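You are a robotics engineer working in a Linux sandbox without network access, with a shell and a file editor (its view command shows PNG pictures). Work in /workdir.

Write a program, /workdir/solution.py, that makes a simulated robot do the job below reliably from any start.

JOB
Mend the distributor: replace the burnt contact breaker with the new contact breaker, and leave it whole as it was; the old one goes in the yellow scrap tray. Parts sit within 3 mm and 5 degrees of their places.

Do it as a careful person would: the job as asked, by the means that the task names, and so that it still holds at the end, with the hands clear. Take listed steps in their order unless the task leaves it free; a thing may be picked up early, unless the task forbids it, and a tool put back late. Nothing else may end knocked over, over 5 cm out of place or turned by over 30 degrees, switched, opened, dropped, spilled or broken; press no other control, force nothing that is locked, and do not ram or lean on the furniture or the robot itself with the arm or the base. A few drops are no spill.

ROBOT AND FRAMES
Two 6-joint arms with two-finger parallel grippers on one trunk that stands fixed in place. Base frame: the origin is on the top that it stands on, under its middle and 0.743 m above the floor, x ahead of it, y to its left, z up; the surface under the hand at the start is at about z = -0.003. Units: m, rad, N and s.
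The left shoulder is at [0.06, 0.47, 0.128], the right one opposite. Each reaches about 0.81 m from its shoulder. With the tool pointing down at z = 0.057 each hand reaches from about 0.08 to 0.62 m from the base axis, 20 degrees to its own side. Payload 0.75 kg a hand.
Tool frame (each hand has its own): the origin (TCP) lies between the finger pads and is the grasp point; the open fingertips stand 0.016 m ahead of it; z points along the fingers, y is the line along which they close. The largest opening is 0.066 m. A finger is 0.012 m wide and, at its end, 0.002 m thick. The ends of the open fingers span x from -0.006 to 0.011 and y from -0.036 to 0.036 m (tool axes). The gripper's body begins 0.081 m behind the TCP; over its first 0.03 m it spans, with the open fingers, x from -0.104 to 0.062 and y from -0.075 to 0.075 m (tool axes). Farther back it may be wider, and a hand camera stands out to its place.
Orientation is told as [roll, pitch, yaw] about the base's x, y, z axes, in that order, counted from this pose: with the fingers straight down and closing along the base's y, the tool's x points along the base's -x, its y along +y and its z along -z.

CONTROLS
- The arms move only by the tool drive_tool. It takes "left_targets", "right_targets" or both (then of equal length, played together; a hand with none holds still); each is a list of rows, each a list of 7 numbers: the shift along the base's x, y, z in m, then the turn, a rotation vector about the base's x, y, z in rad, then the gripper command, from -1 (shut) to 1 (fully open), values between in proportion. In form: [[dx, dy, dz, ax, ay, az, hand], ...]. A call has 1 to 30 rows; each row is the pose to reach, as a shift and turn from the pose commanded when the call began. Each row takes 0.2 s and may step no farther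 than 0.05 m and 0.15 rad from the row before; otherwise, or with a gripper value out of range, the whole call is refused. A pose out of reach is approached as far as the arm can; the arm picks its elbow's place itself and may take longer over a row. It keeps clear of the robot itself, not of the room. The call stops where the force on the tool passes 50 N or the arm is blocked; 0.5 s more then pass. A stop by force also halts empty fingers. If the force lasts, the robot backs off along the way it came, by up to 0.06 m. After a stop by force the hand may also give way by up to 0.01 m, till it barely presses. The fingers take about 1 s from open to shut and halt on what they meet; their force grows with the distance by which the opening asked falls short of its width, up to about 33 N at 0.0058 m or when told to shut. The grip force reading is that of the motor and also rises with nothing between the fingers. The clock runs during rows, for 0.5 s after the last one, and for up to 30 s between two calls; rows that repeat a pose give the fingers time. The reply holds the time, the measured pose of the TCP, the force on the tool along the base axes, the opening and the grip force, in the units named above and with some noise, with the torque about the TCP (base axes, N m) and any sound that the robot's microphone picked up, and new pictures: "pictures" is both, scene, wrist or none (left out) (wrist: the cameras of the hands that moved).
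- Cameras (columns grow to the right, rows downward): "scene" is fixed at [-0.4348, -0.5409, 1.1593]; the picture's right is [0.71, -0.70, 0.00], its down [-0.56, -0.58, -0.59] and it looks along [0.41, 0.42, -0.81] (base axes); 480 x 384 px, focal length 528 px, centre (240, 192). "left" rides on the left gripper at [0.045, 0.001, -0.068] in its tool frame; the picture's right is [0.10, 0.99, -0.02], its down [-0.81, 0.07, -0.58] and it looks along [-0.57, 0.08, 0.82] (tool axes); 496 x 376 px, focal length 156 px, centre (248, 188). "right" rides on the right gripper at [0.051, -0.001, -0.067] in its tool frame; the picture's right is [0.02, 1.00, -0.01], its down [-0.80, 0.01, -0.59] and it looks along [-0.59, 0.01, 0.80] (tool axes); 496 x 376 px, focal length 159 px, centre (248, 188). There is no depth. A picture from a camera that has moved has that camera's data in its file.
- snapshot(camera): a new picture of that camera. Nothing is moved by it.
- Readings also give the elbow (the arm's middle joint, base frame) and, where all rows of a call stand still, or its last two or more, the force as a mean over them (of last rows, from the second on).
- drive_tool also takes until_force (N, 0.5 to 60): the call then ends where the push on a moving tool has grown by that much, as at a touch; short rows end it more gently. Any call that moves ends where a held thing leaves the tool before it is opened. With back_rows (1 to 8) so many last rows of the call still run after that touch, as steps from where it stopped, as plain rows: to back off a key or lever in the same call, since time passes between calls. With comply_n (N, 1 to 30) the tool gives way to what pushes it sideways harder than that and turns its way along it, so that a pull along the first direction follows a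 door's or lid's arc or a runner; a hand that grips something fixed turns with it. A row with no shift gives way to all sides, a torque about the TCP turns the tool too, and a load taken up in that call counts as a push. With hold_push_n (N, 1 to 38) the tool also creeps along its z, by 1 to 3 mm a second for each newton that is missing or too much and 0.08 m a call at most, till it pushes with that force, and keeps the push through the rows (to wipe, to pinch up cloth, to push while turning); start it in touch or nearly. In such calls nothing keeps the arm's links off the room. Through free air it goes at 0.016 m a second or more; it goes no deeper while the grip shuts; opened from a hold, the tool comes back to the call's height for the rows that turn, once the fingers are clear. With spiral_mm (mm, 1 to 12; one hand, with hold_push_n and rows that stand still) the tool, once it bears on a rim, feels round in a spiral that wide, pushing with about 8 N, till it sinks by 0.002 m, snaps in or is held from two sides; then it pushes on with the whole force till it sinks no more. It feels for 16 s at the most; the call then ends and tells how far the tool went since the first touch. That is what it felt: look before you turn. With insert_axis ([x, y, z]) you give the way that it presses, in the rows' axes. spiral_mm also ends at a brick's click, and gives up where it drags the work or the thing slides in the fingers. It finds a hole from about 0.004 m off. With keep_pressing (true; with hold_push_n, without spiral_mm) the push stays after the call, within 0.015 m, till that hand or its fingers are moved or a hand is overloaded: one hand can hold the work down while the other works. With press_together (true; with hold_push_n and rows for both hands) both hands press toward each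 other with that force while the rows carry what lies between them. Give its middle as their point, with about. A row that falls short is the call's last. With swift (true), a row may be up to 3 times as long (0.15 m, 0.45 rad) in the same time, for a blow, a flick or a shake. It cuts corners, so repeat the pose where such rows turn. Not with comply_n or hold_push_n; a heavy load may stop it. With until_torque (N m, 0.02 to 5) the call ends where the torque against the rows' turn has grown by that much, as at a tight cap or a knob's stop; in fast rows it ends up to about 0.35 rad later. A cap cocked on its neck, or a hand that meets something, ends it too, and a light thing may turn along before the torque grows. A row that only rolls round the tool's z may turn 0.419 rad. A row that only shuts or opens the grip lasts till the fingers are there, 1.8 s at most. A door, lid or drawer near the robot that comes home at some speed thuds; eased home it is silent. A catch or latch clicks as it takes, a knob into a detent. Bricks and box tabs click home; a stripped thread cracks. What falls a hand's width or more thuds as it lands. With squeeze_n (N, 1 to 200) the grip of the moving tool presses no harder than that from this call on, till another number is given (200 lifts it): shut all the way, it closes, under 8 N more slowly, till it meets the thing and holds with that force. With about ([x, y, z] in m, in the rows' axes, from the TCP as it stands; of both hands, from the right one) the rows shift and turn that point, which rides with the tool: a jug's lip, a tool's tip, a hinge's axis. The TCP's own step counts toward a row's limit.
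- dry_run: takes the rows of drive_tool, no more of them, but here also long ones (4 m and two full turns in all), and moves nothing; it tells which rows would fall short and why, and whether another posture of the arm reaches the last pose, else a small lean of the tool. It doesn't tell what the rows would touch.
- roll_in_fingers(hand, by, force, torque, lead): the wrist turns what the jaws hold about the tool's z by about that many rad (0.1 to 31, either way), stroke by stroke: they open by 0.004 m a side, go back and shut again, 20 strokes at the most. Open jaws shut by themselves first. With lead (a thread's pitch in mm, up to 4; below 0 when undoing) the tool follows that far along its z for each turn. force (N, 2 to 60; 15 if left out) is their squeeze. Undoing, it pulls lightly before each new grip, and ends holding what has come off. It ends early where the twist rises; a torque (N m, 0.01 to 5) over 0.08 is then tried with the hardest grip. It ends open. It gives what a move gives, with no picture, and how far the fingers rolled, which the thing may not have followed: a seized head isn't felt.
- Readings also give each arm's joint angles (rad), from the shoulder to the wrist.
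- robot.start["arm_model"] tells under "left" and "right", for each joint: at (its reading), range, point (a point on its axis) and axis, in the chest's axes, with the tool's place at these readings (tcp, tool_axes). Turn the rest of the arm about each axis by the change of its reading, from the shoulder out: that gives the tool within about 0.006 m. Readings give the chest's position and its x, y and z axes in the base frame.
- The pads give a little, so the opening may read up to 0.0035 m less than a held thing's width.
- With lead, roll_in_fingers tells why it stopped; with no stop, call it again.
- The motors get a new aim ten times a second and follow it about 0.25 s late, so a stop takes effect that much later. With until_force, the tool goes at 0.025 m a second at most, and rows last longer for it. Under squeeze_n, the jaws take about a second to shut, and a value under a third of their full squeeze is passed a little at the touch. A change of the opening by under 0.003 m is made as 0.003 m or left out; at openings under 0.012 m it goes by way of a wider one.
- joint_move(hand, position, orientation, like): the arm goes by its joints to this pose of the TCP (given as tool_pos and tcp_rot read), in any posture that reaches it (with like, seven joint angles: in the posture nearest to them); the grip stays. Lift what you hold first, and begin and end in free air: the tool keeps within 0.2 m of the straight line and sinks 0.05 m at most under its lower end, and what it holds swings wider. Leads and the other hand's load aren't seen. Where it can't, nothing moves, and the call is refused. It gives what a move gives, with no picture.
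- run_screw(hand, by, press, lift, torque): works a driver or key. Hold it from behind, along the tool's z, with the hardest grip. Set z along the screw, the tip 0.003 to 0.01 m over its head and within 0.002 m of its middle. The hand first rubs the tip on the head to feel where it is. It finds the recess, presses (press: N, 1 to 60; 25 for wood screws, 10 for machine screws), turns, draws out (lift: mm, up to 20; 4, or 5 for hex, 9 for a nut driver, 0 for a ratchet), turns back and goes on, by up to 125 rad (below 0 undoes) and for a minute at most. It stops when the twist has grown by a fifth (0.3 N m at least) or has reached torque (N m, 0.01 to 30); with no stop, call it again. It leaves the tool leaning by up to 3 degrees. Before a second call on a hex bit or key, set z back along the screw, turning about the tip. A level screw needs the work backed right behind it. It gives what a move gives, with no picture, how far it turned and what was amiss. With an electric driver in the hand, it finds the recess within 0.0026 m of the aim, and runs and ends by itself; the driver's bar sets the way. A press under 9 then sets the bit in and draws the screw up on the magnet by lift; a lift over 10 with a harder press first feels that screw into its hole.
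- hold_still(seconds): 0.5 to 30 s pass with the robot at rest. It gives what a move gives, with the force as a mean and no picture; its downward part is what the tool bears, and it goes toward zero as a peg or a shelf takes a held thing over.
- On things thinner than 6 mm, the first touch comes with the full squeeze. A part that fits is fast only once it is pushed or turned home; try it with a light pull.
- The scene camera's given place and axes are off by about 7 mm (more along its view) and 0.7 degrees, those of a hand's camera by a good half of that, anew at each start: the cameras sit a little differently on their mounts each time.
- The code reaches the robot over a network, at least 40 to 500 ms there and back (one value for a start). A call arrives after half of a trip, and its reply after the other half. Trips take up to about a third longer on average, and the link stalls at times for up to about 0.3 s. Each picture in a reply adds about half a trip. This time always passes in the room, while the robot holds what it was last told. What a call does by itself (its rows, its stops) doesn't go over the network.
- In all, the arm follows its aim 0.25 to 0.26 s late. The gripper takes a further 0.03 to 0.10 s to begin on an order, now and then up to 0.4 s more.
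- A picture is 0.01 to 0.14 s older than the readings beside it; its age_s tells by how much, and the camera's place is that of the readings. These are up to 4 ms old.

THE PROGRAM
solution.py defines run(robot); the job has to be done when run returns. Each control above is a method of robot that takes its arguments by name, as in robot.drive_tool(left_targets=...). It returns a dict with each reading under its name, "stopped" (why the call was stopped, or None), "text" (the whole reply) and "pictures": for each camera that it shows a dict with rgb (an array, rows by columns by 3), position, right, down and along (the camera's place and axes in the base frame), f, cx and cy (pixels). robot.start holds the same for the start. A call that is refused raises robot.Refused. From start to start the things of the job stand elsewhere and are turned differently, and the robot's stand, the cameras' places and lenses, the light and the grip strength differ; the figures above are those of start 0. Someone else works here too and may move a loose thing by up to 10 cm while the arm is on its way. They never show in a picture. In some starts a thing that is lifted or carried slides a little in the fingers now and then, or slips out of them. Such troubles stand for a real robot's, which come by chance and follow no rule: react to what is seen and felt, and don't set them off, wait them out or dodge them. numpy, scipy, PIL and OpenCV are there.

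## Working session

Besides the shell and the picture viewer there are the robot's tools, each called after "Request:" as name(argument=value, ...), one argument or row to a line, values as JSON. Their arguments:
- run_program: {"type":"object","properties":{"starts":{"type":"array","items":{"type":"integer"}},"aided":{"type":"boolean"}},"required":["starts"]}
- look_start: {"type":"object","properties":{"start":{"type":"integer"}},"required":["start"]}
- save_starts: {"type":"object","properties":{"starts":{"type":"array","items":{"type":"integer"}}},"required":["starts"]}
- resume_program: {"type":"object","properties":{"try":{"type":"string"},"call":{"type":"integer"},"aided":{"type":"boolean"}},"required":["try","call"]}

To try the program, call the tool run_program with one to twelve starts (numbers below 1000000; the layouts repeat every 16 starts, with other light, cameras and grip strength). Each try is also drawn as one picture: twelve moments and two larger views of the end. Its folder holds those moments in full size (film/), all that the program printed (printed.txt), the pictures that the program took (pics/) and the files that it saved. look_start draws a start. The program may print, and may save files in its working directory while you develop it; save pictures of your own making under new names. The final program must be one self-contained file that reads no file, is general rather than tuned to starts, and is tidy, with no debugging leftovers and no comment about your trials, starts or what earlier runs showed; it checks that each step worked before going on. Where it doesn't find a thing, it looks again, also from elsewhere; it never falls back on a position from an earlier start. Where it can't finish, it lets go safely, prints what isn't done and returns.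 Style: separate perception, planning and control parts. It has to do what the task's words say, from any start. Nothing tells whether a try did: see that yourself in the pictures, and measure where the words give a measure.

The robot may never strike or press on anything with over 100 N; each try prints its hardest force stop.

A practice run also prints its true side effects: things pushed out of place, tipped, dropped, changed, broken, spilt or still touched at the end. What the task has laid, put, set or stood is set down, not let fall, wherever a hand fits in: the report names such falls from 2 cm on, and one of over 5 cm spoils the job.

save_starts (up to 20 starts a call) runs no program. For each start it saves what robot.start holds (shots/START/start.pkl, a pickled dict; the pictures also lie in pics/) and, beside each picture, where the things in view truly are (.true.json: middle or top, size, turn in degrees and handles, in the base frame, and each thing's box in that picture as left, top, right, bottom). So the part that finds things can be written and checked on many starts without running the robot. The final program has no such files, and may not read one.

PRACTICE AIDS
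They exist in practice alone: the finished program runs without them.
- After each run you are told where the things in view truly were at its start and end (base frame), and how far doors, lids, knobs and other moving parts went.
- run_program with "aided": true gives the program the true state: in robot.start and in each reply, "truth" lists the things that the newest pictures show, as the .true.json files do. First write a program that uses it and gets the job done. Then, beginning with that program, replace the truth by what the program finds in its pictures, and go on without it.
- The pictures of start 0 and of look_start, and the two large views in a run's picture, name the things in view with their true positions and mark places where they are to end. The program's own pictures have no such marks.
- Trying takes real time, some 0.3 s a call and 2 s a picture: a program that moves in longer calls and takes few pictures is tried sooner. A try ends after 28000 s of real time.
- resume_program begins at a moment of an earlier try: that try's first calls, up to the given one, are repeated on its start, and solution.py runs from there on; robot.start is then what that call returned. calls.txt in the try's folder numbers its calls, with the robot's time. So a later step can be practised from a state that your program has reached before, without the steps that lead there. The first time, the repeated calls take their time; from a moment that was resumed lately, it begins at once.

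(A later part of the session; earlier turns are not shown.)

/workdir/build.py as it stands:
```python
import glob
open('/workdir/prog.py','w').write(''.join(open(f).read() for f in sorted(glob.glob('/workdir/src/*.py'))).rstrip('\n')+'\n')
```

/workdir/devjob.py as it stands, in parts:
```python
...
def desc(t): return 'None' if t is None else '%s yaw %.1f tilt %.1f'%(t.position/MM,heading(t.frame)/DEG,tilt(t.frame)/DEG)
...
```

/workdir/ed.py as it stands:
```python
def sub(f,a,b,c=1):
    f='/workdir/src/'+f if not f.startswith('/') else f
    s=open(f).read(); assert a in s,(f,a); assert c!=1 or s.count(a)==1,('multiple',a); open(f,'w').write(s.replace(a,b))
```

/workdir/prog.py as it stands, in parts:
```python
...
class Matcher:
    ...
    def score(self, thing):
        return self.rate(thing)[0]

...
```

```bash
cd /workdir && cat src/50_plan.py src/60_control.py
```

```text
# ======================================================================================
# Planning
# ======================================================================================

TRAVEL_GAP = 12 * MM              # kept on fast moves
NEAR_GAPS = 6 * MM, 3 * MM, 1.5 * MM  # kept on slow ones; the lesser only where there is no other way
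RUN_UP = 12 * MM                  # straight way that the arm needs to get on its line
PLAY = 4 * MM                     # between each open finger and the part

Grip = collections.namedtuple("Grip", "tool hold lean")  # `tool` is its pose in the part's axes
Way = collections.namedtuple("Way", "hover entry gate end")  # tool poses that lead into a tight place


def straight_path(kin, start, end, pace, swing=0.10):
    """Joint angles that lead the tool along a line, rolling within the wrist's range."""
    ends = kin.tool(start), kin.tool(end)
    count = int(np.ceil(max(1, distance(*ends) / pace, abs(end[5] - start[5]) / swing)))
    while True:
        path = []
        for share in np.linspace(0, 1, count + 1):
            blend = (1 - share) * ends[0] + share * ends[1]
            along = unit(blend[:3, 2])
            across = unit(np.cross(along, [1, 0, 0]))
            q = kin.joints(pose(blend[:3, 3], np.c_[np.cross(across, along), across, along]))
            q[5] = (1 - share) * start[5] + share * end[5]
            path.append(q)
        tools = [kin.tool(q) for q in path]
        if max(np.linalg.norm(difference(a, b)[3:]) for a, b in zip(tools[1:], tools)) <= swing + 0.01 or count > 200:
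            return path[1:]
        count += 1 + count // 4


class Space:
    """The room that an arm has among some things, with its load given in the tool's axes."""

    def __init__(self, kin, floor, things, opening, load=None):
        self.kin, self.floor, self.things = kin, floor, things
        self.points = np.vstack([thing.outline for thing in things])
        self.carried = [jaws(round(opening, 3)), Thing(PALM, pose())] + ([load] if load else [])
        self.forearm = Thing(FOREARM, pose())

    def gap(self, tool):
        """Least distance from the things; negative where the pose cannot be taken."""
        if self.kin.margin(tool) < 0.02:
            return -1
        outlines = [apply(tool, thing.outline) for thing in self.carried]
        if outlines[0][:, 2].min() < self.floor - 2 * MM:
            return -1
        elbow, _, _, axes = self.kin.chain(self.kin.joints(tool))
        forearm = pose(elbow, np.c_[np.cross(axes[2], axes[3]), axes[2], axes[3]])
        own = np.vstack([*outlines, apply(forearm, self.forearm.outline)])
        in_tool = apply(inverse(tool), self.points)
        return min(outlines[1][:, 2].min() - self.floor, *(thing.gap(own) for thing in self.things),
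                   *(thing.gap(in_tool) for thing in self.carried))

    def is_free(self, start, end, needed, tight_spots=()):
        """Whether a straight move keeps a gap; away from tight spots, if any are named, a wider one."""
        path = straight_path(self.kin, self.kin.joints(start), self.kin.joints(end), 12 * MM, 0.12)
        for q in path[::-3] + path[-2::-3] + path[-3::-3]:
            tool = self.kin.tool(q)
            away = min((distance(tool, spot) for spot in tight_spots), default=0)
            if self.gap(tool) < needed + min(0.2 * away, TRAVEL_GAP):
                return False
        return True

    def way_out(self, tool):
        """The nearest pose with room to travel that a slow, straight move reaches; or None."""
        here = self.gap(tool)
        if here >= TRAVEL_GAP:
            return tool
        directions = [-tool[:3, 2], UP] + [unit(UP + slant * level(angle)) for slant in (0.3, 0.8, 3)
                                           for angle in angles(45 * DEG, np.pi)]
        for length in np.arange(0.008, 0.25, 0.008):
            gaps = [self.gap(shifted(tool, length * direction)) for direction in directions]
            for direction, gap in zip(directions, gaps):
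                if gap >= TRAVEL_GAP:
                    return shifted(tool, length * direction)
            directions = [d for d, gap in zip(directions, gaps) if gap >= min(here - 0.5 * MM, NEAR_GAPS[0])]
        return None

    def route(self, start, end):
        """Poses through which to travel to `end`, if need be by way of the resting pose; or None."""
        if short := self._short_route(start, end):
            return short
        rest = resting_pose(np.sign(self.kin.shoulder[1]))
        there = self._short_route(rest, end)
        back = there and self._short_route(start, rest)
        return back and back + there

    def _short_route(self, start, end):
        """The shortest way with two corners at most; or None."""
        stops = [start, *self._corners(start)], [end, *self._corners(end)]
        pairs = sorted(itertools.product(*(range(len(side)) for side in stops)), key=lambda pair: (
            distance(start, stops[0][pair[0]]) + distance(stops[0][pair[0]], stops[1][pair[1]])
            + distance(stops[1][pair[1]], end) + 0.02 * np.count_nonzero(pair)))
        for tight_spots in ((start, end), ()):
            free = functools.partial(self.is_free, needed=TRAVEL_GAP - 2 * MM, tight_spots=tight_spots)
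            reached = functools.cache(lambda side, index: index == 0 or free(stops[side][0], stops[side][index]))
            for a, b in pairs:
                if reached(0, a) and reached(1, b) and free(stops[0][a], stops[1][b]):
                    return stops[0][a:a + bool(a)] + stops[1][b:b + bool(b)] + [end]
        return None

    def _corners(self, tool):
        """Poses above and round a pose, mostly towards the shoulder; some with the hand straightened."""
        inward = unit((self.kin.shoulder - tool[:3, 3]) * [1, 1, 0])
        corners = [shifted(tool, rise * UP + pull * inward + [ahead, 0, 0]) for rise in (0, 0.025, 0.06, 0.11, 0.17, 0.23)
                   for pull, ahead in ((0, 0), (0.06, 0), (0.14, 0), (0.24, 0.02), (0.05, 0.06), (0.06, -0.02), (0.06, 0.02))]
        corners += [pointing_down(tool[:3, 3] + rise * UP + pull * inward, np.arctan2(-inward[1], -inward[0]))
                    for rise in (0.06, 0.14, 0.22) for pull in (0, 0.1, 0.2)]
        return [corner for corner in corners[1:] if corner[2, 3] < 0.34 and self.kin.margin(corner) > 0.02]

    def viewpoints(self, thing, others, count, least_rise):
        """Tool poses from which the hand's camera sees a thing well, and from different sides."""
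        top = np.r_[thing.centre[:2], thing.outline[:, 2].max()]
        tools, sights, worth = [], [], []
        for yaw, back in itertools.product(angles(30 * DEG, np.pi), (0.0, 0.04, 0.10)):
            for rise in least_rise + np.array([0, 0.023, 0.06, 0.11, 0.17]):
                tool = pointing_down(top + rise * UP - back * level(yaw), yaw)
                if self.gap(tool) >= TRAVEL_GAP:
                    joints = self.kin.joints(tool)
                    camera = Camera(self.kin, joints - self.kin.offsets, FULL_OPENING)
                    tools.append(tool)
                    sights.append(unit(thing.centre - camera.eye))
                    worth.append(clearness(camera, thing, others) / (1 + 0.15 * joints[5] ** 2))
                    break
        chosen, worth = [], np.array(worth)
        while len(chosen) < count and worth.any():
            best = worth.argmax()
            chosen.append(tools[best])
            worth = worth * np.minimum(np.sum((sights - sights[best]) ** 2, 1), 1)
        return sorted(chosen, key=lambda tool: self.kin.joints(tool)[5])


class Planner:
    """Chooses arms, grips, places and the ways to them."""

    def __init__(self, bench, kinematics):
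        self.bench, self.kinematics = bench, kinematics

    def space(self, kin, opening, load=None, but=None, with_bowl=True):
        return Space(kin, self.bench.floor, self.bench.things(but, with_bowl), opening, load)

    def opening(self, grip):
        return min(grip.hold.width * self.bench.scale * MM + 2 * PLAY, FULL_OPENING)

    def grips(self, part, at_seat, to_seat):
        """Grips on a part, each with a measure of how awkward it is."""
        leans = angles(10 * DEG, 0 if at_seat else 10 * DEG if to_seat else 50 * DEG)
        for hold in (hold for hold in part.holds if hold.fits_seat or not (at_seat or to_seat)):
            skews = angles(10 * DEG, 0 if at_seat else hold.skew * DEG)
            for yaw, skew, lean in itertools.product(np.multiply(hold.yaws, DEG), skews, leans):
                pads = pointing_down(np.multiply(hold.point, self.bench.scale * MM), yaw + skew) @ pose(axes=rot_y(lean))
                yield Grip(pads @ pose(-PAD_POINT), hold, lean), 1.5 * abs(lean) + 2 * abs(skew) - 0.3 * hold.fits_seat

    def hand_way(self, kin, part, grip, place, at_seat, needed):
        """The way of the open hand round a part at a place; or None."""
        end, opening, thing = place @ grip.tool, self.opening(grip), self.bench.shape(part, place)
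        points = apply(inverse(end), thing.outline)
        gate = FINGERTIP + 3 * MM - points[np.abs(points[:, 1]) > opening / 2 - PLAY - 3 * MM, 2].min(initial=FINGERTIP)
        wide = Space(kin, self.bench.floor, [*self.bench.things(part), thing], opening)
        return self._way(self.space(kin, opening, None, part, not at_seat), wide, end, -end[:3, 2], gate, gate + RUN_UP, needed)

    def load_way(self, kin, part, grip, place, at_seat, needed):
        """The way of a held part down to a place; or None."""
        opening, load = self.opening(grip), self.bench.shape(part, inverse(grip.tool))
        gate, lift = np.multiply((part.gate, part.lift), self.bench.scale * MM) if at_seat else (6 * MM, 0)
        return self._way(self.space(kin, opening, None, part, not at_seat), self.space(kin, opening, load, part),
                         place @ grip.tool, UP, gate, max(lift, gate + RUN_UP), needed)

    def pressing_way(self, kin, part):
        """The way of the shut fingers onto the top of a seated part; or None."""
        top = part.thing.to_world([0, 0, part.thing.bounds[1, 2]])
        ends = [pointing_down(top, yaw) @ pose([-PAD_POINT[0], 0, -FINGERTIP]) for yaw in angles(30 * DEG, np.pi)]
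        spaces = self.space(kin, 0, with_bowl=False), self.space(kin, 0)
        return first(self._way(*spaces, end, UP, 4 * MM, 4 * MM + RUN_UP, NEAR_GAPS[0])
                     for end in sorted(ends, key=lambda end: abs(kin.joints(end)[5])))

    @staticmethod
    def _way(near, wide, end, outward, gate, entry, needed):
        entry = shifted(end, entry * outward)
        hover = wide.way_out(entry) if near.is_free(entry, end, needed) and near.gap(entry) >= needed else None
        return None if hover is None else Way(hover, entry, shifted(end, gate * outward), end)

    def way_to_goal(self, kin, part, grip, needed):
        """The way of a held part to its seat or, if it is scrap, into the tray; or None."""
        if part.scrap:
            places = self._places(kin, part, grip, self.bench.tray.thing.position + TRAY_FLOOR * MM * UP)
        else:
            places = [part.seat] if grip.hold.fits_seat and abs(grip.lean) < 15 * DEG else []
        return first(self.load_way(kin, part, grip, place, not part.scrap, needed) for place in places)

    def way_to_bench(self, kin, part, grip, needed):
        """The way of a held part to a free spot from which it can go on to its goal; or None."""
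        for spot in self._free_spots(part, np.multiply(part.depot, [1, np.sign(kin.shoulder[1])])):
            for place in self._places(kin, part, grip, spot):
                way = self.load_way(kin, part, grip, place, False, needed)
                if way and self.pick(part, place, False, self.way_to_goal):
                    return way
        return None

    def _places(self, kin, part, grip, spot):
        """Upright poses of a part at a spot that the arm reaches, those with its wrist least rolled first."""
        middle = self.bench.shape(part, pose()).centre * [1, 1, 0]
        straight = kin.joints(pose(spot) @ grip.tool)[5]
        places = [pose(spot, rot_z(straight + turn)) @ pose(-middle) for turn in sorted(angles(45 * DEG, np.pi), key=abs)]
        return [place for place in places if kin.margin(place @ grip.tool) > 0.1]

    def _free_spots(self, part, wish):
        """Spots with room round them, those near `wish` first."""
        radius = max(np.ptp(self.bench.shape(part, pose()).outline[:, 0]) / 2, 0.02)
        grid = np.array(list(itertools.product(np.arange(radius - 0.01, 0.22, 0.005), np.arange(-0.29, 0.295, 0.005))))
        room = np.full(len(grid), np.inf)
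        for thing in self.bench.things(part):
            sides = ConvexHull(thing.outline[:, :2]).equations
            room = np.minimum(room, (grid @ sides[:, :2].T + sides[:, 2]).max(1) - radius)
        for spot in self.bench.barred_spots:
            room[np.linalg.norm(grid - spot[:2], axis=1) < 2 * radius] = 0
        merit = 15 * np.minimum(room, 0.035) - np.linalg.norm(grid - wish, axis=1)
        while (room > 0.012).any():
            spot = grid[np.argmax(np.where(room > 0.012, merit, -np.inf))]
            yield np.r_[spot, self.bench.floor]
            room[np.linalg.norm(grid - spot, axis=1) < 0.035] = 0

    def pick(self, part, place, at_seat, onward):
        """Arm, grip and way for taking a part from a place so that `onward` finds a way for it; or None."""
        to_seat = onward == self.way_to_goal and not part.scrap

        def cost(option):
            kin, grip, awkward = option
            rolls = [abs(kin.joints(frame @ grip.tool)[5]) for frame in (place, part.seat)]
            crowded = at_seat and not part.scrap and kin.shoulder[1] * self.bench.tray.thing.position[1] > 0
            behind_shaft = (at_seat or to_seat) and grip.tool[:2, 0] @ part.home[:2] < -1
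            return (0.2 * rolls[0] + 0.3 * rolls[1] * to_seat + 3 * np.linalg.norm(place[:3, 3] - kin.shoulder)
                    + awkward + crowded + behind_shaft)

        options = [(kin, grip, awkward) for kin in self.kinematics for grip, awkward in self.grips(part, at_seat, to_seat)
                   if kin.margin(place @ grip.tool) > 0.05]
        for needed, (kin, grip, _) in itertools.product(NEAR_GAPS, sorted(options, key=cost)):
            way = self.hand_way(kin, part, grip, place, at_seat, needed)
            if way and self.load_way(kin, part, grip, place, at_seat, needed) and onward(kin, part, grip, needed):
                return kin, grip, way
        return None


def first(candidates):
    return next(filter(None, candidates), None)


def resting_pose(side):
    return pointing_down([0.2, side * 0.40, 0.31], 0)


def survey_poses(side):
    """Poses from which an arm sees its half of the bench, with every joint taking part."""
    poses = [(.20, .30, .31, -0.6, 0, -.3), (.16, .20, .31, 0.4, -.3, 0), (.20, .10, .31, 0, -.2, .25),
             (.14, .08, .28, -0.8, -.4, -.2), (.12, .14, .26, -1.6, 0, 0), (.15, .12, .25, -2.5, -.2, .1),
             (.14, .05, .24, -1.2, -.2, 0), (.13, .04, .24, 0, -.15, -.3), (.13, .10, .24, 1.0, .1, 0),
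             (.08, .20, .24, 0, 0, 0), (.06, .24, .14, -0.6, -.4, -.3), (.04, .24, .09, -1.2, 0, 0),
             (.10, .24, .08, -1.9, -.2, .1), (.10, .24, .20, -1.0, .3, -.2), (.10, .28, .30, -0.5, 0, 0)]
    return [pointing_down([x, side * y, z], side * yaw, [side * roll, pitch, 0]) for x, y, z, yaw, roll, pitch in poses]


# ======================================================================================
# Control
# ======================================================================================

class Arm:
    """Drives one arm in calibrated coordinates, and makes up for its joints' sag and friction."""

    GIVE = np.array([0, 0.0039, 0.0027, 0.0039, 0.0039, 0])              # rad for a newton metre
    WEIGHT = 9.0                                                         # newtons by which the hand sags
    FRICTION = np.array([0.003, 0.008, 0.0075, 0.0024, 0.0037, 0.0036])  # rad by which a joint trails

    def __init__(self, robot, hand):
        self.robot, self.hand = robot, hand
        self.side = 1 if hand == "left" else -1
        self.kin = Kinematics(robot.start, hand)
        self.aimed_opening = FULL_OPENING
        self.clicked = False
        self._note(robot.start)
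        self._start_afresh()
        self.command = self._aim(self.meant)

    def _note(self, reply):
        self.read_joints = self.kin.joints(read_tool(reply, self.hand))
        self.opening = reply[self.hand + "_gripper_width"]
        self.force = np.array(reply[self.hand + "_contact_force"])
        self.clicked |= any(sound in str(reply.get("heard")) for sound in ("snap", "click"))

    def _start_afresh(self):
        self.meant = self.read_joints.copy()            # the readings that the last move was to end at
        self.drift = np.zeros(6)                        # the way that each joint last moved
        self.push = 0.0                                 # newtons with which the tool is to press down
        self.command = self.kin.tool(self.read_joints)  # the pose at which the motors are believed to aim

    @property
    def tool(self):
        return self.kin.tool(self.read_joints + self.kin.offsets)

    @property
    def goal(self):
        return self.kin.tool(self.meant + self.kin.offsets)

    def look(self, load=None):
        reply = self.robot.snapshot(camera=self.hand)
        return View(self.kin, reply["pictures"][self.hand], self.opening, load)

    def _drive(self, steps, **options):
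        grip = float(np.clip(2 * self.aimed_opening / FULL_OPENING - 1, -1, 1))
        rows = [[*map(float, step), grip] for step in steps]
        reply = self.robot.drive_tool(**{self.hand + "_targets": rows}, **options)
        self._note(reply)
        if reply["stopped"] or "now the measured one" in reply["text"]:
            self._start_afresh()
            raise Setback(f"the {self.hand} arm {reply['stopped'] or 'fell short'}")

    def _aim(self, readings):
        """The command under which the arm goes on to these joint readings."""
        self.drift = np.clip(self.drift + (readings - self.meant) / self.FRICTION, -1, 1)
        self.meant = readings
        sag = (self.WEIGHT - self.push) * self.GIVE * self.kin.jacobian(readings)[2]
        return self.kin.tool(readings + sag + self.FRICTION * self.drift)

    def _play(self, path):
        """Pass through these joint angles."""
        for begin in range(0, len(path), 29):
            aims = [self._aim(q - self.kin.offsets) for q in path[begin:begin + 29]]
            steps = [difference(aim, self.command) for aim in aims]
            if np.linalg.norm(steps[0][:3]) > 0.045 or np.linalg.norm(steps[0][3:]) > 0.14:
                steps.insert(0, steps[0] / 2)
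            self.command = aims[-1]
            self._drive(steps)

    def _path(self, target, pace):
        return straight_path(self.kin, self.meant + self.kin.offsets, self.kin.joints(target), pace)

    def _learn(self, gain, except_along=np.zeros(3)):
        """Put a share of the present miss down to the command."""
        miss = np.clip(difference(self.tool, self.goal), -0.02, 0.02)
        miss[:3] -= except_along * (miss[:3] @ except_along)
        self.command = displaced(self.command, gain * miss)

    def grip(self, opening, **options):
        self.aimed_opening = opening
        self._drive(np.zeros((3, 6)), **options)

    def move(self, target, pace):
        """Go along a straight line, by `pace` in each row."""
        self._play(self._path(target, pace))

    def travel(self, target):
        """Go through free air and come to rest within some millimetres of `target`."""
        path = self._path(target, 0.03)
        self._play(path + 2 * path[-1:])
        self._learn(0.3)

    def creep(self, target, steer=True, resistance=5.0):
        """Feel the way to `target` in small steps; false where something is met first.

        The tool is steered along its line unless something else guides it.
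        """
        line = difference(target, self.goal)
        if np.linalg.norm(line[:3]) < MM:
            return True
        ahead = unit(line[:3])
        stuck, free_force = 0.0, max(-self.force @ ahead, 3.0)
        while (left := difference(target, self.tool)[:3] @ ahead) > 0.7 * MM:
            step, before = np.clip(0.7 * left, MM, 3 * MM if left < 0.025 else 6 * MM), self.tool
            self.move(pose(self.goal[:3, 3] + step * ahead, target[:3, :3]), 0.55 * step)
            moved, force = difference(self.tool, before)[:3] @ ahead, -self.force @ ahead
            stuck = stuck + step - moved if moved < 0.6 * step else 0.0
            rise = (force - free_force) / resistance
            if stuck > 1.8 * MM * resistance or (stuck > 2.5 * MM and rise > 1) or rise > 2.2:
                return False
            if not stuck:
                free_force += np.clip(force - free_force, -1, 0.4)
                self._learn(0.5 * steer, ahead)
        return True

    def line_up(self, way, point, tolerance):
        """Go from the way's entry to its gate until a point of the tool arrives there closely."""
        for attempt in range(5):
            if not self.creep(way.gate):
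                raise Setback("the hand met something on its way")
            miss = apply(self.tool, point) - apply(way.gate, point)
            off_line = np.linalg.norm(np.cross(miss, unit(difference(way.gate, way.entry)[:3])))
            turned = np.linalg.norm(difference(self.tool, way.gate)[3:])
            if max(off_line / tolerance, turned / (1.2 * DEG)) < 1 + 0.25 * attempt:
                return
            self.move(shifted(way.gate, RUN_UP * unit(difference(way.entry, way.gate)[:3])), 4 * MM)
        raise Setback("the hand did not get on its line")

    def press(self, force):
        """Press straight down, harder and harder, until it clicks or `force` is reached; then ease off."""
        while not self.clicked and self.force[2] < force and self.push < 1.5 * force:
            self.push += 3.0
            self._play(2 * [self.meant + self.kin.offsets])
        self.relax()

    def relax(self):
        """Stay where the tool is, without pushing or pulling."""
        self.push, self.drift, self.meant = 0.0, self.drift / 2, self.read_joints.copy()
        self._play(2 * [self.meant + self.kin.offsets])
```

```bash
cd /workdir && cat src/70_job.py; cat dev.py rp.py vis.py fake.py lg tl.py ed.py
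```

```text
# ======================================================================================
# The job
# ======================================================================================

class Job:
    """Carries out the repair with one arm at a time, while the other rests."""

    ATTEMPTS = 8

    def __init__(self, robot):
        self.arms = [Arm(robot, "left"), Arm(robot, "right")]
        self.arm = self.bench = self.planner = None
        self.held = self.grip = None

    def steps(self):
        """What has to be done, in its order."""
        return [("survey the bench", self.survey),
                ("take off the cap", lambda: self.take_off(self.bench.cap)),
                ("take off the rotor arm", lambda: self.take_off(self.bench.rotor)),
                ("take off the dust shield", lambda: self.take_off(self.bench.shield)),
                ("put the burnt breaker in the tray", self.scrap),
                ("fit the new breaker", lambda: self.fit(self.bench.breaker)),
                ("put the dust shield back", lambda: self.fit(self.bench.shield)),
                ("put the rotor arm back", lambda: self.fit(self.bench.rotor)),
                ("put the cap back", lambda: self.fit(self.bench.cap))]

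    # ---- steps ----

    def survey(self):
        calibrator = Calibrator(arm.kin for arm in self.arms)
        for arm in self.arms:
            arm.travel(resting_pose(arm.side))
        for arm in reversed(self.arms):
            for tool in survey_poses(arm.side):
                if arm.kin.margin(tool) > 0.03:
                    arm.travel(tool)
                    calibrator.add(arm.look())
            arm.travel(resting_pose(arm.side))
        calibrator.solve()
        self.bench = Bench(calibrator.views, calibrator.cloud)
        self.planner = Planner(self.bench, [arm.kin for arm in self.arms])

    def take_off(self, part):
        self.persist(part, lambda: self.transfer(part, [self.planner.way_to_bench]))

    def scrap(self):
        burnt = self.bench.burnt
        self.persist(burnt, lambda: self.transfer(burnt, self.ways_to_goal()) and self.lies_in_tray(burnt))

    def fit(self, part):
        self.persist(part, lambda: self.transfer(part, self.ways_to_goal()) and self.secure(part))

    def ways_to_goal(self):
        return [self.planner.way_to_goal, self.planner.way_to_bench]

    def persist(self, part, attempt):
        for _ in range(self.ATTEMPTS):
            try:
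                self.find_lost_parts()
                if attempt():
                    return
            except Setback as setback:
                print(f"{part.name}: {setback}; trying again")
                self.recover()
        raise StepFailed(f"the {part.name} did not get to its place")

    def transfer(self, part, onwards):
        """Take a part and put it down by the first of `onwards` that can be done; true if that was the first."""
        if self.held is None:
            self.take(part, onwards)
        return self.put(onwards) == onwards[0]

    def secure(self, part):
        """Check that a part sits in its seat, and press it home if it does not."""
        if self.sits_right(part) and (self.arm.clicked or not part.clicks):
            return True
        self.press_from_above(part)
        return self.sits_right(part)

    # ---- moving about ----

    def use(self, kin):
        arm = next(arm for arm in self.arms if arm.kin is kin)
        if self.arm not in (None, arm):
            self.go(resting_pose(self.arm.side))
        self.arm = arm

    @property
    def load(self):
        return self.held and self.bench.shape(self.held, inverse(self.grip.tool))

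    def try_to_go(self, target):
        space = self.planner.space(self.arm.kin, self.arm.opening, self.load)
        start = space.way_out(self.arm.goal)
        route = None if start is None else space.route(start, target)
        if route:
            self.arm.creep(start)
            for tool in route:
                self.arm.travel(tool)
                self.check_hold()
        return bool(route)

    def go(self, target):
        if not self.try_to_go(target):
            raise StepFailed(f"there is no free way for the {self.arm.hand} arm")

    def open(self, opening):
        if self.held is None and abs(self.arm.aimed_opening - opening) > MM:
            self.arm.grip(opening)

    # ---- looking ----

    def look_round(self, part, count=3, least_rise=0.032):
        """Views of where a part is believed to be, with the hand that much above it."""
        space = self.planner.space(self.arm.kin, FULL_OPENING, self.load)
        tools = space.viewpoints(part.thing, self.bench.things(part), count, least_rise)
        views = []
        for tool in tools[::1 if self.arm.meant[5] < 0 else -1]:
            if self.try_to_go(tool):
                self.open(FULL_OPENING)
                views.append(self.arm.look(self.load))
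        if not views:
            raise StepFailed(f"there is no way to look at the {part.name}")
        return views

    def find_lost_parts(self):
        for part in reversed(self.bench.parts):
            if part.thing is None and part is not self.held:
                self.search(part)

    def search(self, part):
        """Look over the bench, with one arm and then the other, until the part is found."""
        views = []
        for arm in 2 * ([self.arm] if self.held else sorted(self.arms, key=lambda arm: arm is not self.arm)):
            self.use(arm.kin)
            space = self.planner.space(arm.kin, FULL_OPENING, self.load)
            for tool in survey_poses(arm.side):
                if tool[2, 3] > 0.18 and space.gap(tool) >= TRAVEL_GAP and self.try_to_go(tool):
                    self.open(FULL_OPENING)
                    views.append(arm.look(self.load))
            if self.bench.spot(part, views):
                return
        raise StepFailed(f"the {part.name} is nowhere to be seen")

    def inspect(self, part):
        """Measure a part from close by; gives the views."""
        views = self.look_round(part)
        if not self.bench.measure(part, views):
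            raise Setback("it is not where it should be")
        return views

    def check_tray(self, views):
        if any(self.bench.has_moved(self.bench.tray, view) for view in views):
            self.bench.tray.thing = None
            raise Setback("the tray has been moved")

    def lies_in_tray(self, part):
        self.check_tray(self.inspect(part)[-1:])
        return self.bench.is_in_tray(part)

    def sits_right(self, part):
        views = self.inspect(part)
        part.thing, _ = fit_edges(part.thing, views, leeway(2, 3, 4, 3 if part.period else 0), self.bench.things(part))
        miss = difference(part.thing.frame, part.seat)
        return np.hypot(*miss[:2]) < 2.2 * MM and abs(miss[2]) < 1.5 * MM and np.linalg.norm(miss[3:]) < 4 * DEG

    # ---- taking ----

    def choose_grip(self, part, onwards):
        for onward in onwards:
            if choice := self.planner.pick(part, part.thing.frame, part.seated, onward):
                return choice
        raise StepFailed(f"no hand gets at the {part.name}")

    def take(self, part, onwards):
        self.use(self.choose_grip(part, onwards)[0])
        self.inspect(part)
        kin, grip, way = self.choose_grip(part, onwards)
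        self.use(kin)
        self.open(self.planner.opening(grip))
        self.reach_round(part, grip, way)
        self.close_on(part, grip)
        if not self.arm.creep(shifted(self.arm.goal, UP * max(part.seated * part.lift * self.bench.scale * MM, 18 * MM)), resistance=25):
            raise Setback("it does not come up")
        part.seated = False
        self.check_hold()

    def reach_round(self, part, grip, way):
        self.go(way.hover)
        if self.bench.has_moved(part, self.arm.look()):
            raise Setback("it has been moved")
        if not self.arm.creep(way.entry):
            raise Setback("the hand met something on its way")
        play = (self.arm.opening - grip.hold.width * self.bench.scale * MM) / 2
        self.arm.line_up(way, PAD_POINT, np.clip(play / 3, 0.7 * MM, 1.2 * MM))
        if self.bench.has_moved(part, self.arm.look()):
            raise Setback("it has been moved")
        if not self.arm.creep(way.end) and np.linalg.norm(difference(way.end, self.arm.tool)[:3]) > 4 * MM:
            self.arm.move(way.entry, 5 * MM)
            raise Setback("the fingers did not get round it")

    def close_on(self, part, grip):
        self.arm.grip(0, squeeze_n=part.squeeze)
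        if not self.fits_fingers(grip):
            self.release(grip)
            raise Setback("the fingers did not close on it")
        self.arm.relax()
        in_hand = inverse(self.arm.tool) @ part.thing.frame
        off_centre = apply(in_hand, np.multiply(grip.hold.point, self.bench.scale * MM)) * [0, 1, 0]
        self.held, self.grip, part.thing = part, grip._replace(tool=inverse(shifted(in_hand, -off_centre))), None

    def fits_fingers(self, grip):
        return -4.5 * MM < self.arm.opening - grip.hold.width * self.bench.scale * MM < 4 * MM

    def check_hold(self):
        if self.held and not self.fits_fingers(self.grip):
            raise Setback("it has slipped out of the fingers")

    # ---- putting down ----

    def check_grip(self):
        """See how the held part lies in the fingers; gives how far it has moved there."""
        view = self.arm.look()
        believed = self.bench.shape(self.held, view.tool @ inverse(self.grip.tool))
        seen, _ = fit_in_hand(believed, view, self.bench.things(), is_round=not self.held.period)
        tool = inverse(seen.frame) @ view.tool
        self.grip = Grip(tool, self.grip.hold, np.pi - tilt(tool))
        return seen.offset_from(believed)

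    def choose_way(self, onwards):
        for onward, needed in itertools.product(onwards, (*NEAR_GAPS, MM)):
            if way := onward(self.arm.kin, self.held, self.grip, needed):
                return onward, way
        raise StepFailed(f"there is no place to put the {self.held.name}")

    def put(self, onwards):
        part = self.held
        self.check_grip()
        onward, way = self.choose_way(onwards)
        if part.scrap and onward == self.planner.way_to_goal:
            self.check_tray(self.look_round(self.bench.tray, 1, 0.06))
        for _ in range(3):
            self.go(way.hover)
            slid = self.check_grip()
            onward, way = self.choose_way(onwards)
            if slid < 1.5 * MM and distance(way.hover, self.arm.goal) < 5 * MM:
                break
        else:
            self.go(way.hover)
        if not self.arm.creep(way.entry):
            raise Setback("it met something on its way")
        at_seat = onward == self.planner.way_to_goal and not part.scrap
        if at_seat:
            self.insert(part, way)
        else:
            self.set_down(way)
        part.thing, part.seated = self.bench.shape(part, way.end @ inverse(self.grip.tool)), at_seat
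        self.release(self.grip)
        return onward

    def set_down(self, way):
        if self.arm.creep(shifted(way.end, -14 * MM * UP)) or self.arm.tool[2, 3] > way.end[2, 3] + 7 * MM:
            self.bench.barred_spots.append(way.end[:3, 3])
            self.arm.move(way.entry, 5 * MM)
            raise Setback("it did not come to rest where it should")
        self.arm.relax()

    def insert(self, part, way):
        arm = self.arm
        arm.clicked = False
        arm.line_up(way, inverse(self.grip.tool)[:3, 3], 0.6 * MM)
        if self.check_grip() > 1.5 * MM:
            arm.move(way.entry, 5 * MM)
            raise Setback("it has slid in the fingers")
        arm.creep(shifted(way.end, -3 * MM * UP), steer=False)
        if arm.tool[2, 3] - way.end[2, 3] > 2.8 * MM:
            arm.move(way.entry, 5 * MM)
            raise Setback("it caught before its seat")
        arm.press(32 if part.clicks else 10)

    def press_from_above(self, part):
        arms = sorted(self.arms, key=lambda arm: arm is not self.arm)
        arm, way = next(((arm, way) for arm in arms if (way := self.planner.pressing_way(arm.kin, part))), (None, None))
        if arm is None:
            raise StepFailed(f"no hand gets at the top of the {part.name}")
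        self.use(arm.kin)
        self.open(0)
        self.go(way.hover)
        arm.creep(way.entry)
        arm.line_up(way, PAD_POINT, 1.5 * MM)
        arm.clicked = False
        arm.creep(shifted(way.end, -8 * MM * UP), steer=False)
        arm.press(32)
        arm.creep(way.entry)

    def release(self, grip):
        """Open the fingers and draw them back."""
        self.held = self.grip = None
        self.arm.grip(self.planner.opening(grip))
        self.arm.creep(self.arm.goal @ pose([0, 0, -0.024]))

    # ---- when things go wrong ----

    def recover(self):
        if self.held and not self.fits_fingers(self.grip):
            self.held = self.grip = None

    def let_go(self):
        """Set down what is held, and take the hands out of the way."""
        if self.held:
            self.persist(self.held, lambda: self.held is None or self.put([self.planner.way_to_bench]))
        if self.arm:
            self.go(resting_pose(self.arm.side))


def run(robot):
    job = Job(robot)
    steps = job.steps()
    try:
        while steps:
            steps[0][1]()
            steps.pop(0)
        print("The distributor is mended.")
    except (StepFailed, robot.Refused) as failure:
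        print(f"Stopped: {failure}. Not done: {', '.join(name for name, _ in steps)}.")
    try:
        job.let_go()
    except (StepFailed, robot.Refused) as failure:
        print(f"The hands are not clear: {failure}.")
"""dev only: records replies, keeps printing out of the tool reply"""
import sys, pickle, traceback, time, numpy as np
class Rec:
    def __init__(s,robot):
        s.r=robot; s.start=robot.start; s.Refused=robot.Refused; s.n=0; s.f=open('log.pk','wb'); s.truth={}; s.t=0; s._rec('start',{},robot.start)
    def _rec(s,name,k,d):
        pickle.dump((s.n,name,k,d),s.f); s.f.flush(); s.t=d.get('time_s',s.t)
        for t in d.get('truth',[]) or []: s.truth[t['name']]=t
        ex=[l for l in d.get('text','').split('\n') if not l.startswith(('left_','right_','chest','time_s')) and 'joints allow' not in l and l.strip()]
        if ex and name not in('snapshot',): print(f'   #{s.n} t={s.t} {name}:',' | '.join(ex)[:260])
    def __getattr__(s,name):
        def call(**k):
            d=getattr(s.r,name)(**k); s.n+=1; s._rec(name,k,d); return d
        return call
def wrap_run(fn):
    def run(robot):
        so=sys.stdout; sys.stdout=open('out.txt','w',buffering=1); t=time.time()
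        np.set_printoptions(precision=2,suppress=True,floatmode='fixed',linewidth=220)
        try: res=fn(Rec(robot))
        except Exception: res=traceback.format_exc()[-600:]; print(traceback.format_exc())
        sys.stdout=so; print(res,'real %.0f s'%(time.time()-t))
    return run
def load(run):
    L=[];f=open(f'/workdir/runs/{run}/log.pk','rb')
    while True:
        try: L.append(pickle.load(f))
        except EOFError: return L
"""dev: replay helpers"""
from vis import *
import dev,glob,prog
def job(run,step):
    f=glob.glob('/workdir/runs/%s/ck_*_s%d.pkl'%(run,step))[0]; return pickle.load(open(f,'rb'))
def views(run,j):
    out={}
    for n,name,k,d in dev.load(run):
        if name=='snapshot' and k['camera']!='scene':
            a=j.arms[k['camera']=='right']; v=View(a.kin,d['pictures'][a.hand],d.get(a.hand+'_gripper_width',w[a.hand])); v.truth={t['name']:t for t in d.get('truth',[]) or []}; v.n=n; out[n]=v
        elif 'left_gripper_width' in d: w={h:d[h+'_gripper_width'] for h in('left','right')}
    return out
from prog import *
import pickle
View.size=np.array([496,376]); View.load=None
from tile import tile
np.set_printoptions(precision=2,suppress=True,floatmode='fixed',linewidth=200)
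def circle(r,z,c=(0,0),n=60,a0=0,a1=2*np.pi):
    a=np.linspace(a0,a1,n); return np.c_[c[0]+r*np.cos(a),c[1]+r*np.sin(a),np.full(n,z)]
def zoom(v,p,rad,size=400,pts=(),gamma=1.0,upright=False):
    """virtual camera looking at p; field +-rad metres"""
    p=np.array(p,float); z=unit(p-v.eye); x=unit(np.cross(z,UP)) if upright else unit(np.cross(v.camera[:3,1],z)); y=np.cross(z,x); D=np.linalg.norm(p-v.eye)
    g=(np.arange(size)-(size-1)/2)/(size/2)*rad
    W=p+g[None,:,None]*x+g[:,None,None]*y; uv=v.project(W).astype(np.float32)
    im=cv2.remap(v.rgb,uv[...,0],uv[...,1],cv2.INTER_CUBIC)
    if gamma!=1: im=(255*(im/255)**gamma).astype(np.uint8)
    cols=[(0,255,0),(0,255,255),(255,0,255),(255,255,0)]
    for k,P in enumerate(pts):
        if len(P)==0: continue
        d=np.atleast_2d(P)-v.eye; s=D/(d@z)
        for a,b in zip((d@x)*s,(d@y)*s):
            cv2.circle(im,(int(16*(a/rad*size/2+(size-1)/2)),int(16*(b/rad*size/2+(size-1)/2))),8,cols[k%4],-1,cv2.LINE_AA,4)
    return im
def fit_dims(build,dims,free,items,reaches=(2,1.5,1,1,1,1),sig=1.5):
    """items: list of dict(frame,scale,views,others,spread); fits shared dims and poses"""
    import prog
    dims=dict(dims); d0=dict(dims); nf=len(free)
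    for reach in reaches:
        n=nf+7*len(items); H=np.zeros((n,n)); g=np.zeros(n); F=E=0
        H[:nf,:nf]=np.eye(nf)/sig**2; g[:nf]=[(d0[k]-dims[k])/sig**2 for k in free]
        S=build(**dims); SD=[build(**{**dims,k:dims[k]+1e-6}) for k in free]
        for i,it in enumerate(items):
            th=Thing(S,it['frame'],it['scale']); idx=np.r_[np.arange(nf),nf+7*i+np.arange(7)]
            H[idx[nf:],idx[nf:]]+=np.maximum(it['spread'],1e-7)**-2.
            for v in it['views']:
                eye=th.to_local(v.eye); sm=np.vstack([s.edges(eye) for s in S]); P=th.to_world(sm[:,:3]); D=sm[:,3:]@th.frame[:3,:3].T
                ok=v.contains(P)
                for o in (th,*it.get('others',()),*(v.hand if it.get('fing',1) else [])): ok&=o.entries(v.eye,P).min(0)>1
                if not ok.any(): continue
                px,nr,ln=edge_normals(v,P[ok],D[ok]); off,tr=nearest_edges(v,px,nr,reach); bs=edge_sensitivity(v,P[ok],nr); lv=P[ok]-th.position
                cols=[]
                for s2 in SD:
                    m=np.vstack([s.edges(eye) for s in s2])
                    cols.append(np.sum((th.to_world(m[:,:3])-P)[ok]*bs,1)/1e-6 if len(m)==len(sm) else np.zeros(ok.sum()))
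                J=np.c_[np.array(cols).T.reshape(ok.sum(),nf),bs,np.cross(lv,bs),np.sum(lv*bs,1)]; W=J.T*tr*ln/reach**2
                H[np.ix_(idx,idx)]+=W@J; g[idx]+=W@off; F+=tr@ln; E+=ln.sum()
        st=np.linalg.solve(H,g)
        for j,k in enumerate(free): dims[k]+=st[j]
        for i,it in enumerate(items):
            s=st[nf+7*i:nf+7*i+7]; it['frame']=displaced(it['frame'],s); it['scale']*=np.exp(s[6])
    print('found %.2f'%(F/E),{k:round(float(dims[k]),2) for k in dims})
    return dims
def over(v,things,p,rad,size=400,gamma=.8,upright=True,fing=True):
    return zoom(v,p,rad,size,[t.visible_edges(v,[o for o in things if o is not t]+(v.hand if fing else []))[0] for t in things],gamma,upright)
def desc(t): return '%s yaw %.1f tilt %.1f s %.3f'%(t.position/MM,heading(t.frame)/DEG,tilt(t.frame)/DEG,t.scale)
def surveys():
    import glob
    for f in sorted(glob.glob('/workdir/runs/01[345]_start*/s0.pkl'),key=lambda f:int(f.split('start')[1].split('/')[0])):
        arms,k=pickle.load(open(f,'rb')); yield int(f.split('start')[1].split('/')[0]),arms,k
def ld(f):
    arms,k=pickle.load(open('runs/'+f+'.pkl','rb'))
    for b in k.values():
        if isinstance(b,list):
            for v in b:
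                if isinstance(v,View): v.locate()
    return k
"""offline dry run of planning: no pictures, ideal arm"""
from vis import *
import time,sys,prog,traceback
class FArm:
    def __init__(s,a):
        s.kin=a.kin; s.hand=a.hand; s.side=a.side; s.goal=resting_pose(a.side); s.opening=s.aimed_opening=FULL_OPENING; s.clicked=True; s.dist=0; s.slow=0; s.n=0
    tool=property(lambda s:s.goal); meant=property(lambda s:s.kin.joints(s.goal))
    def travel(s,T): assert s.kin.margin(T)>0; s.dist+=np.linalg.norm(difference(T,s.goal)[:3]); s.goal=T; s.n+=1
    def move(s,T,p): s.travel(T)
    def creep(s,T,steer=True,resistance=5):
        d=difference(T,s.goal)[:3]; s.slow+=np.linalg.norm(d)
        if s.kin.margin(T)<0: print('    !! creep out of reach',T[:3,3],s.kin.margin(T))
        s.goal=T
        if s.job.held and d[2]<0 and sys._getframe(1).f_code.co_name in('put','set_down','insert') and s.job.way is not None and T[2,3]<s.job.way.end[2,3]-.001: s.goal=s.job.way.end; return False
        return True
    def line_up(s,way,p,t): s.creep(way.gate)
    def relax(s): pass
    def press(s,f): s.clicked=True
    def look(s,load=None): return None
    def grip(s,w,**k):
        s.aimed_opening=w; s.opening=w if w>0 else s.job.last.hold.width*s.job.bench.scale*MM
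class FJob(Job):
    way=None
    def __init__(s,arms,bench):
        s.arms=[FArm(a) for a in arms]
        for a in s.arms: a.job=s
        s.arm=s.held=s.grip=None; s.bench=bench; s.planner=Planner(bench,[a.kin for a in arms])
        bench.measure=lambda *a:True; bench.has_moved=lambda *a:False
    def check_grip(s): return 0
    def sits_right(s,p): s.look_round(p); return True
    def look_round(s,p,*a):
        v=super().look_round(p,*a)
        if len(v)<3 and not a: print('    !! views',len(v))
        return v
    def reach_round(s,part,grip,way):
        s.last=grip; s.way=None
        s.log.append('%s[%s w%.0f l%.0f r%.0f h%.0f]'%(part.name[:3],s.arm.hand[0],grip.hold.width,grip.lean/DEG,s.arm.kin.joints(way.end)[5]/DEG,np.linalg.norm(difference(way.hover,way.entry)[:3])/MM)); super().reach_round(part,grip,way)
    def choose_way(s,o):
        r=super().choose_way(o); w=s.way=r[1]; x='>(%.0f,%.0f r%.0f h%.0f) '%(*(w.end[:2,3]/MM),s.arm.kin.joints(w.end)[5]/DEG,np.linalg.norm(difference(w.hover,w.entry)[:3])/MM); s.log+=[x]*(x!=s.log[-1]); return r
def benches():
    import os
    if not os.path.exists('benches.pkl'):
        B={}
        for n,arms,k in surveys():
            for v in k['V']: v.kin.lens=(v.focal,v.centre,v.size); v.locate()
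            b=Bench(k['V'],k['cloud']); B[n]=(arms,b.cap.thing.frame,b.scale,b.leaflet,b.tray.thing,b.breaker.thing.frame,b.mounts[0].frame); print(n,b.mounts[0].position/MM,desc(b.cap.thing))
        a,cf,s_,leaf,tr,bf,mf=B[32]; dl=pose([.273,.213,-.009],rot_z(0))@inverse(pose([.314-.005,.116,-.004]))
        B[44]=(a,pose([.083,.066,.082],rot_z(-87*DEG)),1.04,leaf.at(dl@leaf.frame),Thing(tray(126,89),pose([.077,-.185,-.009],rot_z(-117*DEG))),pose([.142,.019,-.009],rot_z(-73*DEG)),pose())
        pickle.dump(B,open('benches.pkl','wb'))
    for n,(arms,cf,s,leaf,tr,bf,mf) in pickle.load(open('benches.pkl','rb')).items():
        b=Bench.__new__(Bench); prog.find_seated_cap=lambda v:Thing(CAP,cf,s); prog.find_leaflet=lambda *a:leaf; prog.find_tray=lambda *a:tr; prog.find_mast=lambda *a:mf
        b.spot=lambda p,v:setattr(p,'thing',tr if p is b.tray else b.shape(p,bf)); b.__init__([],None); yield n,arms,b
if __name__=='__main__':
  for n,arms,b in benches():
    if len(sys.argv)>1 and str(n) not in sys.argv[1:]: continue
    j=FJob(arms,b); j.log=[]; t=time.time()
    try:
        for name,st in j.steps()[1:]: st()
        j.let_go()
    except StepFailed as e: j.log.append('FAILED %s: %s'%(name,e))
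    print(n,'%.0fs'%(time.time()-t),'fast %.1f m in %d, slow %.2f'%tuple(sum(getattr(a,k) for a in j.arms) for k in('dist','n','slow')),''.join(j.log),flush=True)
#!/usr/bin/env python
import sys,re
run=sys.argv[1]; a=int(sys.argv[2]); b=int(sys.argv[3]); full=len(sys.argv)>4
for l in open('/workdir/runs/%s/out.txt'%run):
    m=re.match(r'\s*#(\d+)',l)
    if m and not a<=int(m.group(1))<=b: continue
    if not full and re.search(r'travel|settle|-> True dir|choose_way|has_moved.*False|relax',l): continue
    print(l.rstrip()[:300])
import sys,dev,numpy as np
run,a,b,part=sys.argv[1],int(sys.argv[2]),int(sys.argv[3]),sys.argv[4]
for n,name,k,d in dev.load(run):
    if a<=n<=b:
        h='left' if 'left_targets' in k or k.get('camera')=='left' else 'right'
        t=[(t['centre'],t['yaw'],t['tilt']) for t in d.get('truth',[]) or [] if t['name']==part]
        print(n,name[:5],h[0],d.get('time_s'),d.get(h+'_tool_pos'),d.get(h+'_gripper_width'),d.get(h+'_finger_force'),d.get(h+'_contact_force'),t,d.get('heard',''),(d.get('stopped') or '')[:60])
def sub(f,a,b,c=1):
    f='/workdir/src/'+f if not f.startswith('/') else f
    s=open(f).read(); assert a in s,(f,a); assert c!=1 or s.count(a)==1,('multiple',a); open(f,'w').write(s.replace(a,b))
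```

```bash
cd /workdir && python - <<'E'
from ed import sub
sub('40_find.py',"        print([(desc(f),round(matcher.score(f),2)) for f in fits])\n","")
E
python build.py && grep -n "print(" prog.py && cp prog.py solution.py && cp prog.py prog_v2.py
```

```text
1617:                print(f"{part.name}: {setback}; trying again")
1877:        print("The distributor is mended.")
1879:        print(f"Stopped: {failure}. Not done: {', '.join(name for name, _ in steps)}.")
1883:        print(f"The hands are not clear: {failure}.")
```

Request:
run_program(
  starts=[9,10],
)

```text
start 9: the program ran to its end; ended at 1255 s after 734 calls; force stops 0; side effects: none; picture: runs/022_start9/film.png
truly, at the start (base frame, m): contact breaker middle [0.185, 0.156, 0.004], turned -152.0 degrees; distributor cap middle [0.112, 0.074, 0.125], turned -95.0 degrees
truly, at the end (base frame, m): distributor cap middle [0.112, 0.074, 0.125], turned -94.0 degrees; burnt contact breaker middle [0.059, -0.129, 0.008], turned -2.0 degrees; yellow scrap tray top [0.06, -0.13, -0.001], turned 177.0 degrees; scrap tray middle [0.06, -0.13, 0.008], turned 177.0 degrees
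The distributor is mended.

start 10: the program ran to its end; ended at 1039 s after 753 calls; force stops 0; side effects: none; picture: runs/022_start10/film.png
truly, at the start (base frame, m): contact breaker middle [0.134, -0.15, 0.005], turned 138.0 degrees; distributor cap middle [0.116, 0.023, 0.126], turned -92.0 degrees; yellow scrap tray top [0.134, -0.244, 0.0], turned -94.0 degrees; distributor leaflet middle [0.318, -0.11, 0.119], turned -99.0 degrees; scrap tray middle [0.134, -0.244, 0.009], turned -94.0 degrees
truly, at the end (base frame, m): distributor cap middle [0.116, 0.023, 0.126], turned -92.0 degrees; burnt contact breaker middle [0.133, -0.243, 0.009], turned -18.0 degrees; yellow scrap tray top [0.134, -0.244, 0.0], turned -94.0 degrees; scrap tray middle [0.134, -0.244, 0.009], turned -94.0 degrees; distributor leaflet middle [0.318, -0.11, 0.119], turned -99.0 degrees
The distributor is mended.
```

View /workdir/runs/022_start9/film.png

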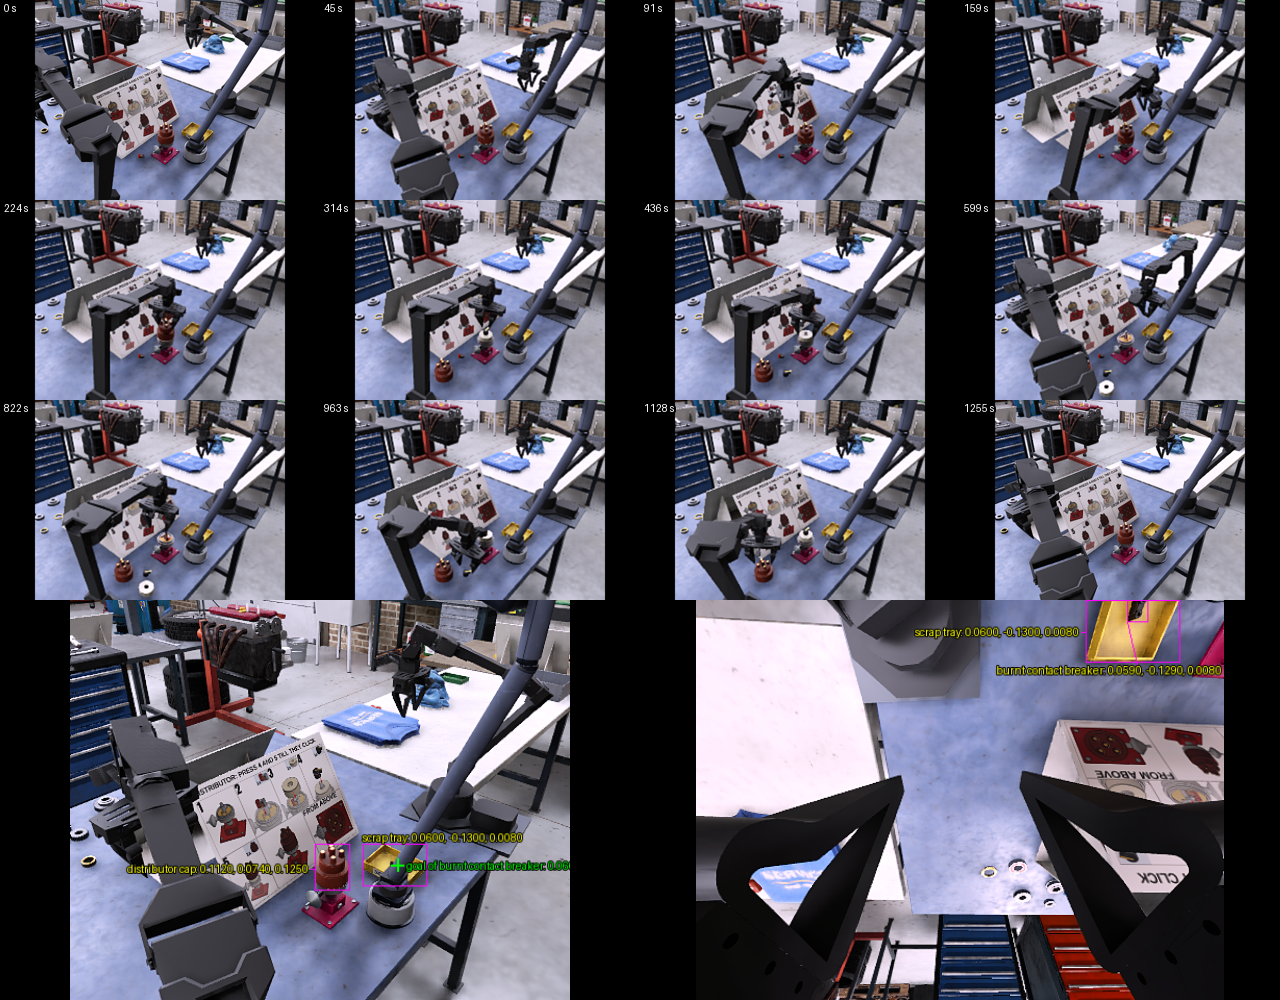

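```bash
cd /workdir && ls runs/022_start9 | head; cat runs/022_start9/printed.txt; ls runs
```

```text
calls.txt
film
film.png
pics
printed.txt
solution.py
The distributor is mended.
002_start0
004_start0
004_start13
004_start6
005_start0
005_start13
005_start17
005_start6
006_start0
006_start6
007_start6
008_start13
008_start6
009_start6
010_start6
011_start6
012_start6
013_start32
013_start33
013_start34
013_start35
013_start36
013_start37
013_start38
013_start39
014_start40
014_start41
014_start42
014_start43
014_start45
014_start46
014_start47
015_start32
015_start33
015_start34
015_start35
016_start0
016_start1
017_start0
017_start1
018_start0
018_start1
019_start12
019_start2
019_start3
019_start4
019_start5
019_start6
019_start7
019_start8
020_start4
020_start6
021_start0
021_start6
022_start10
022_start9
```

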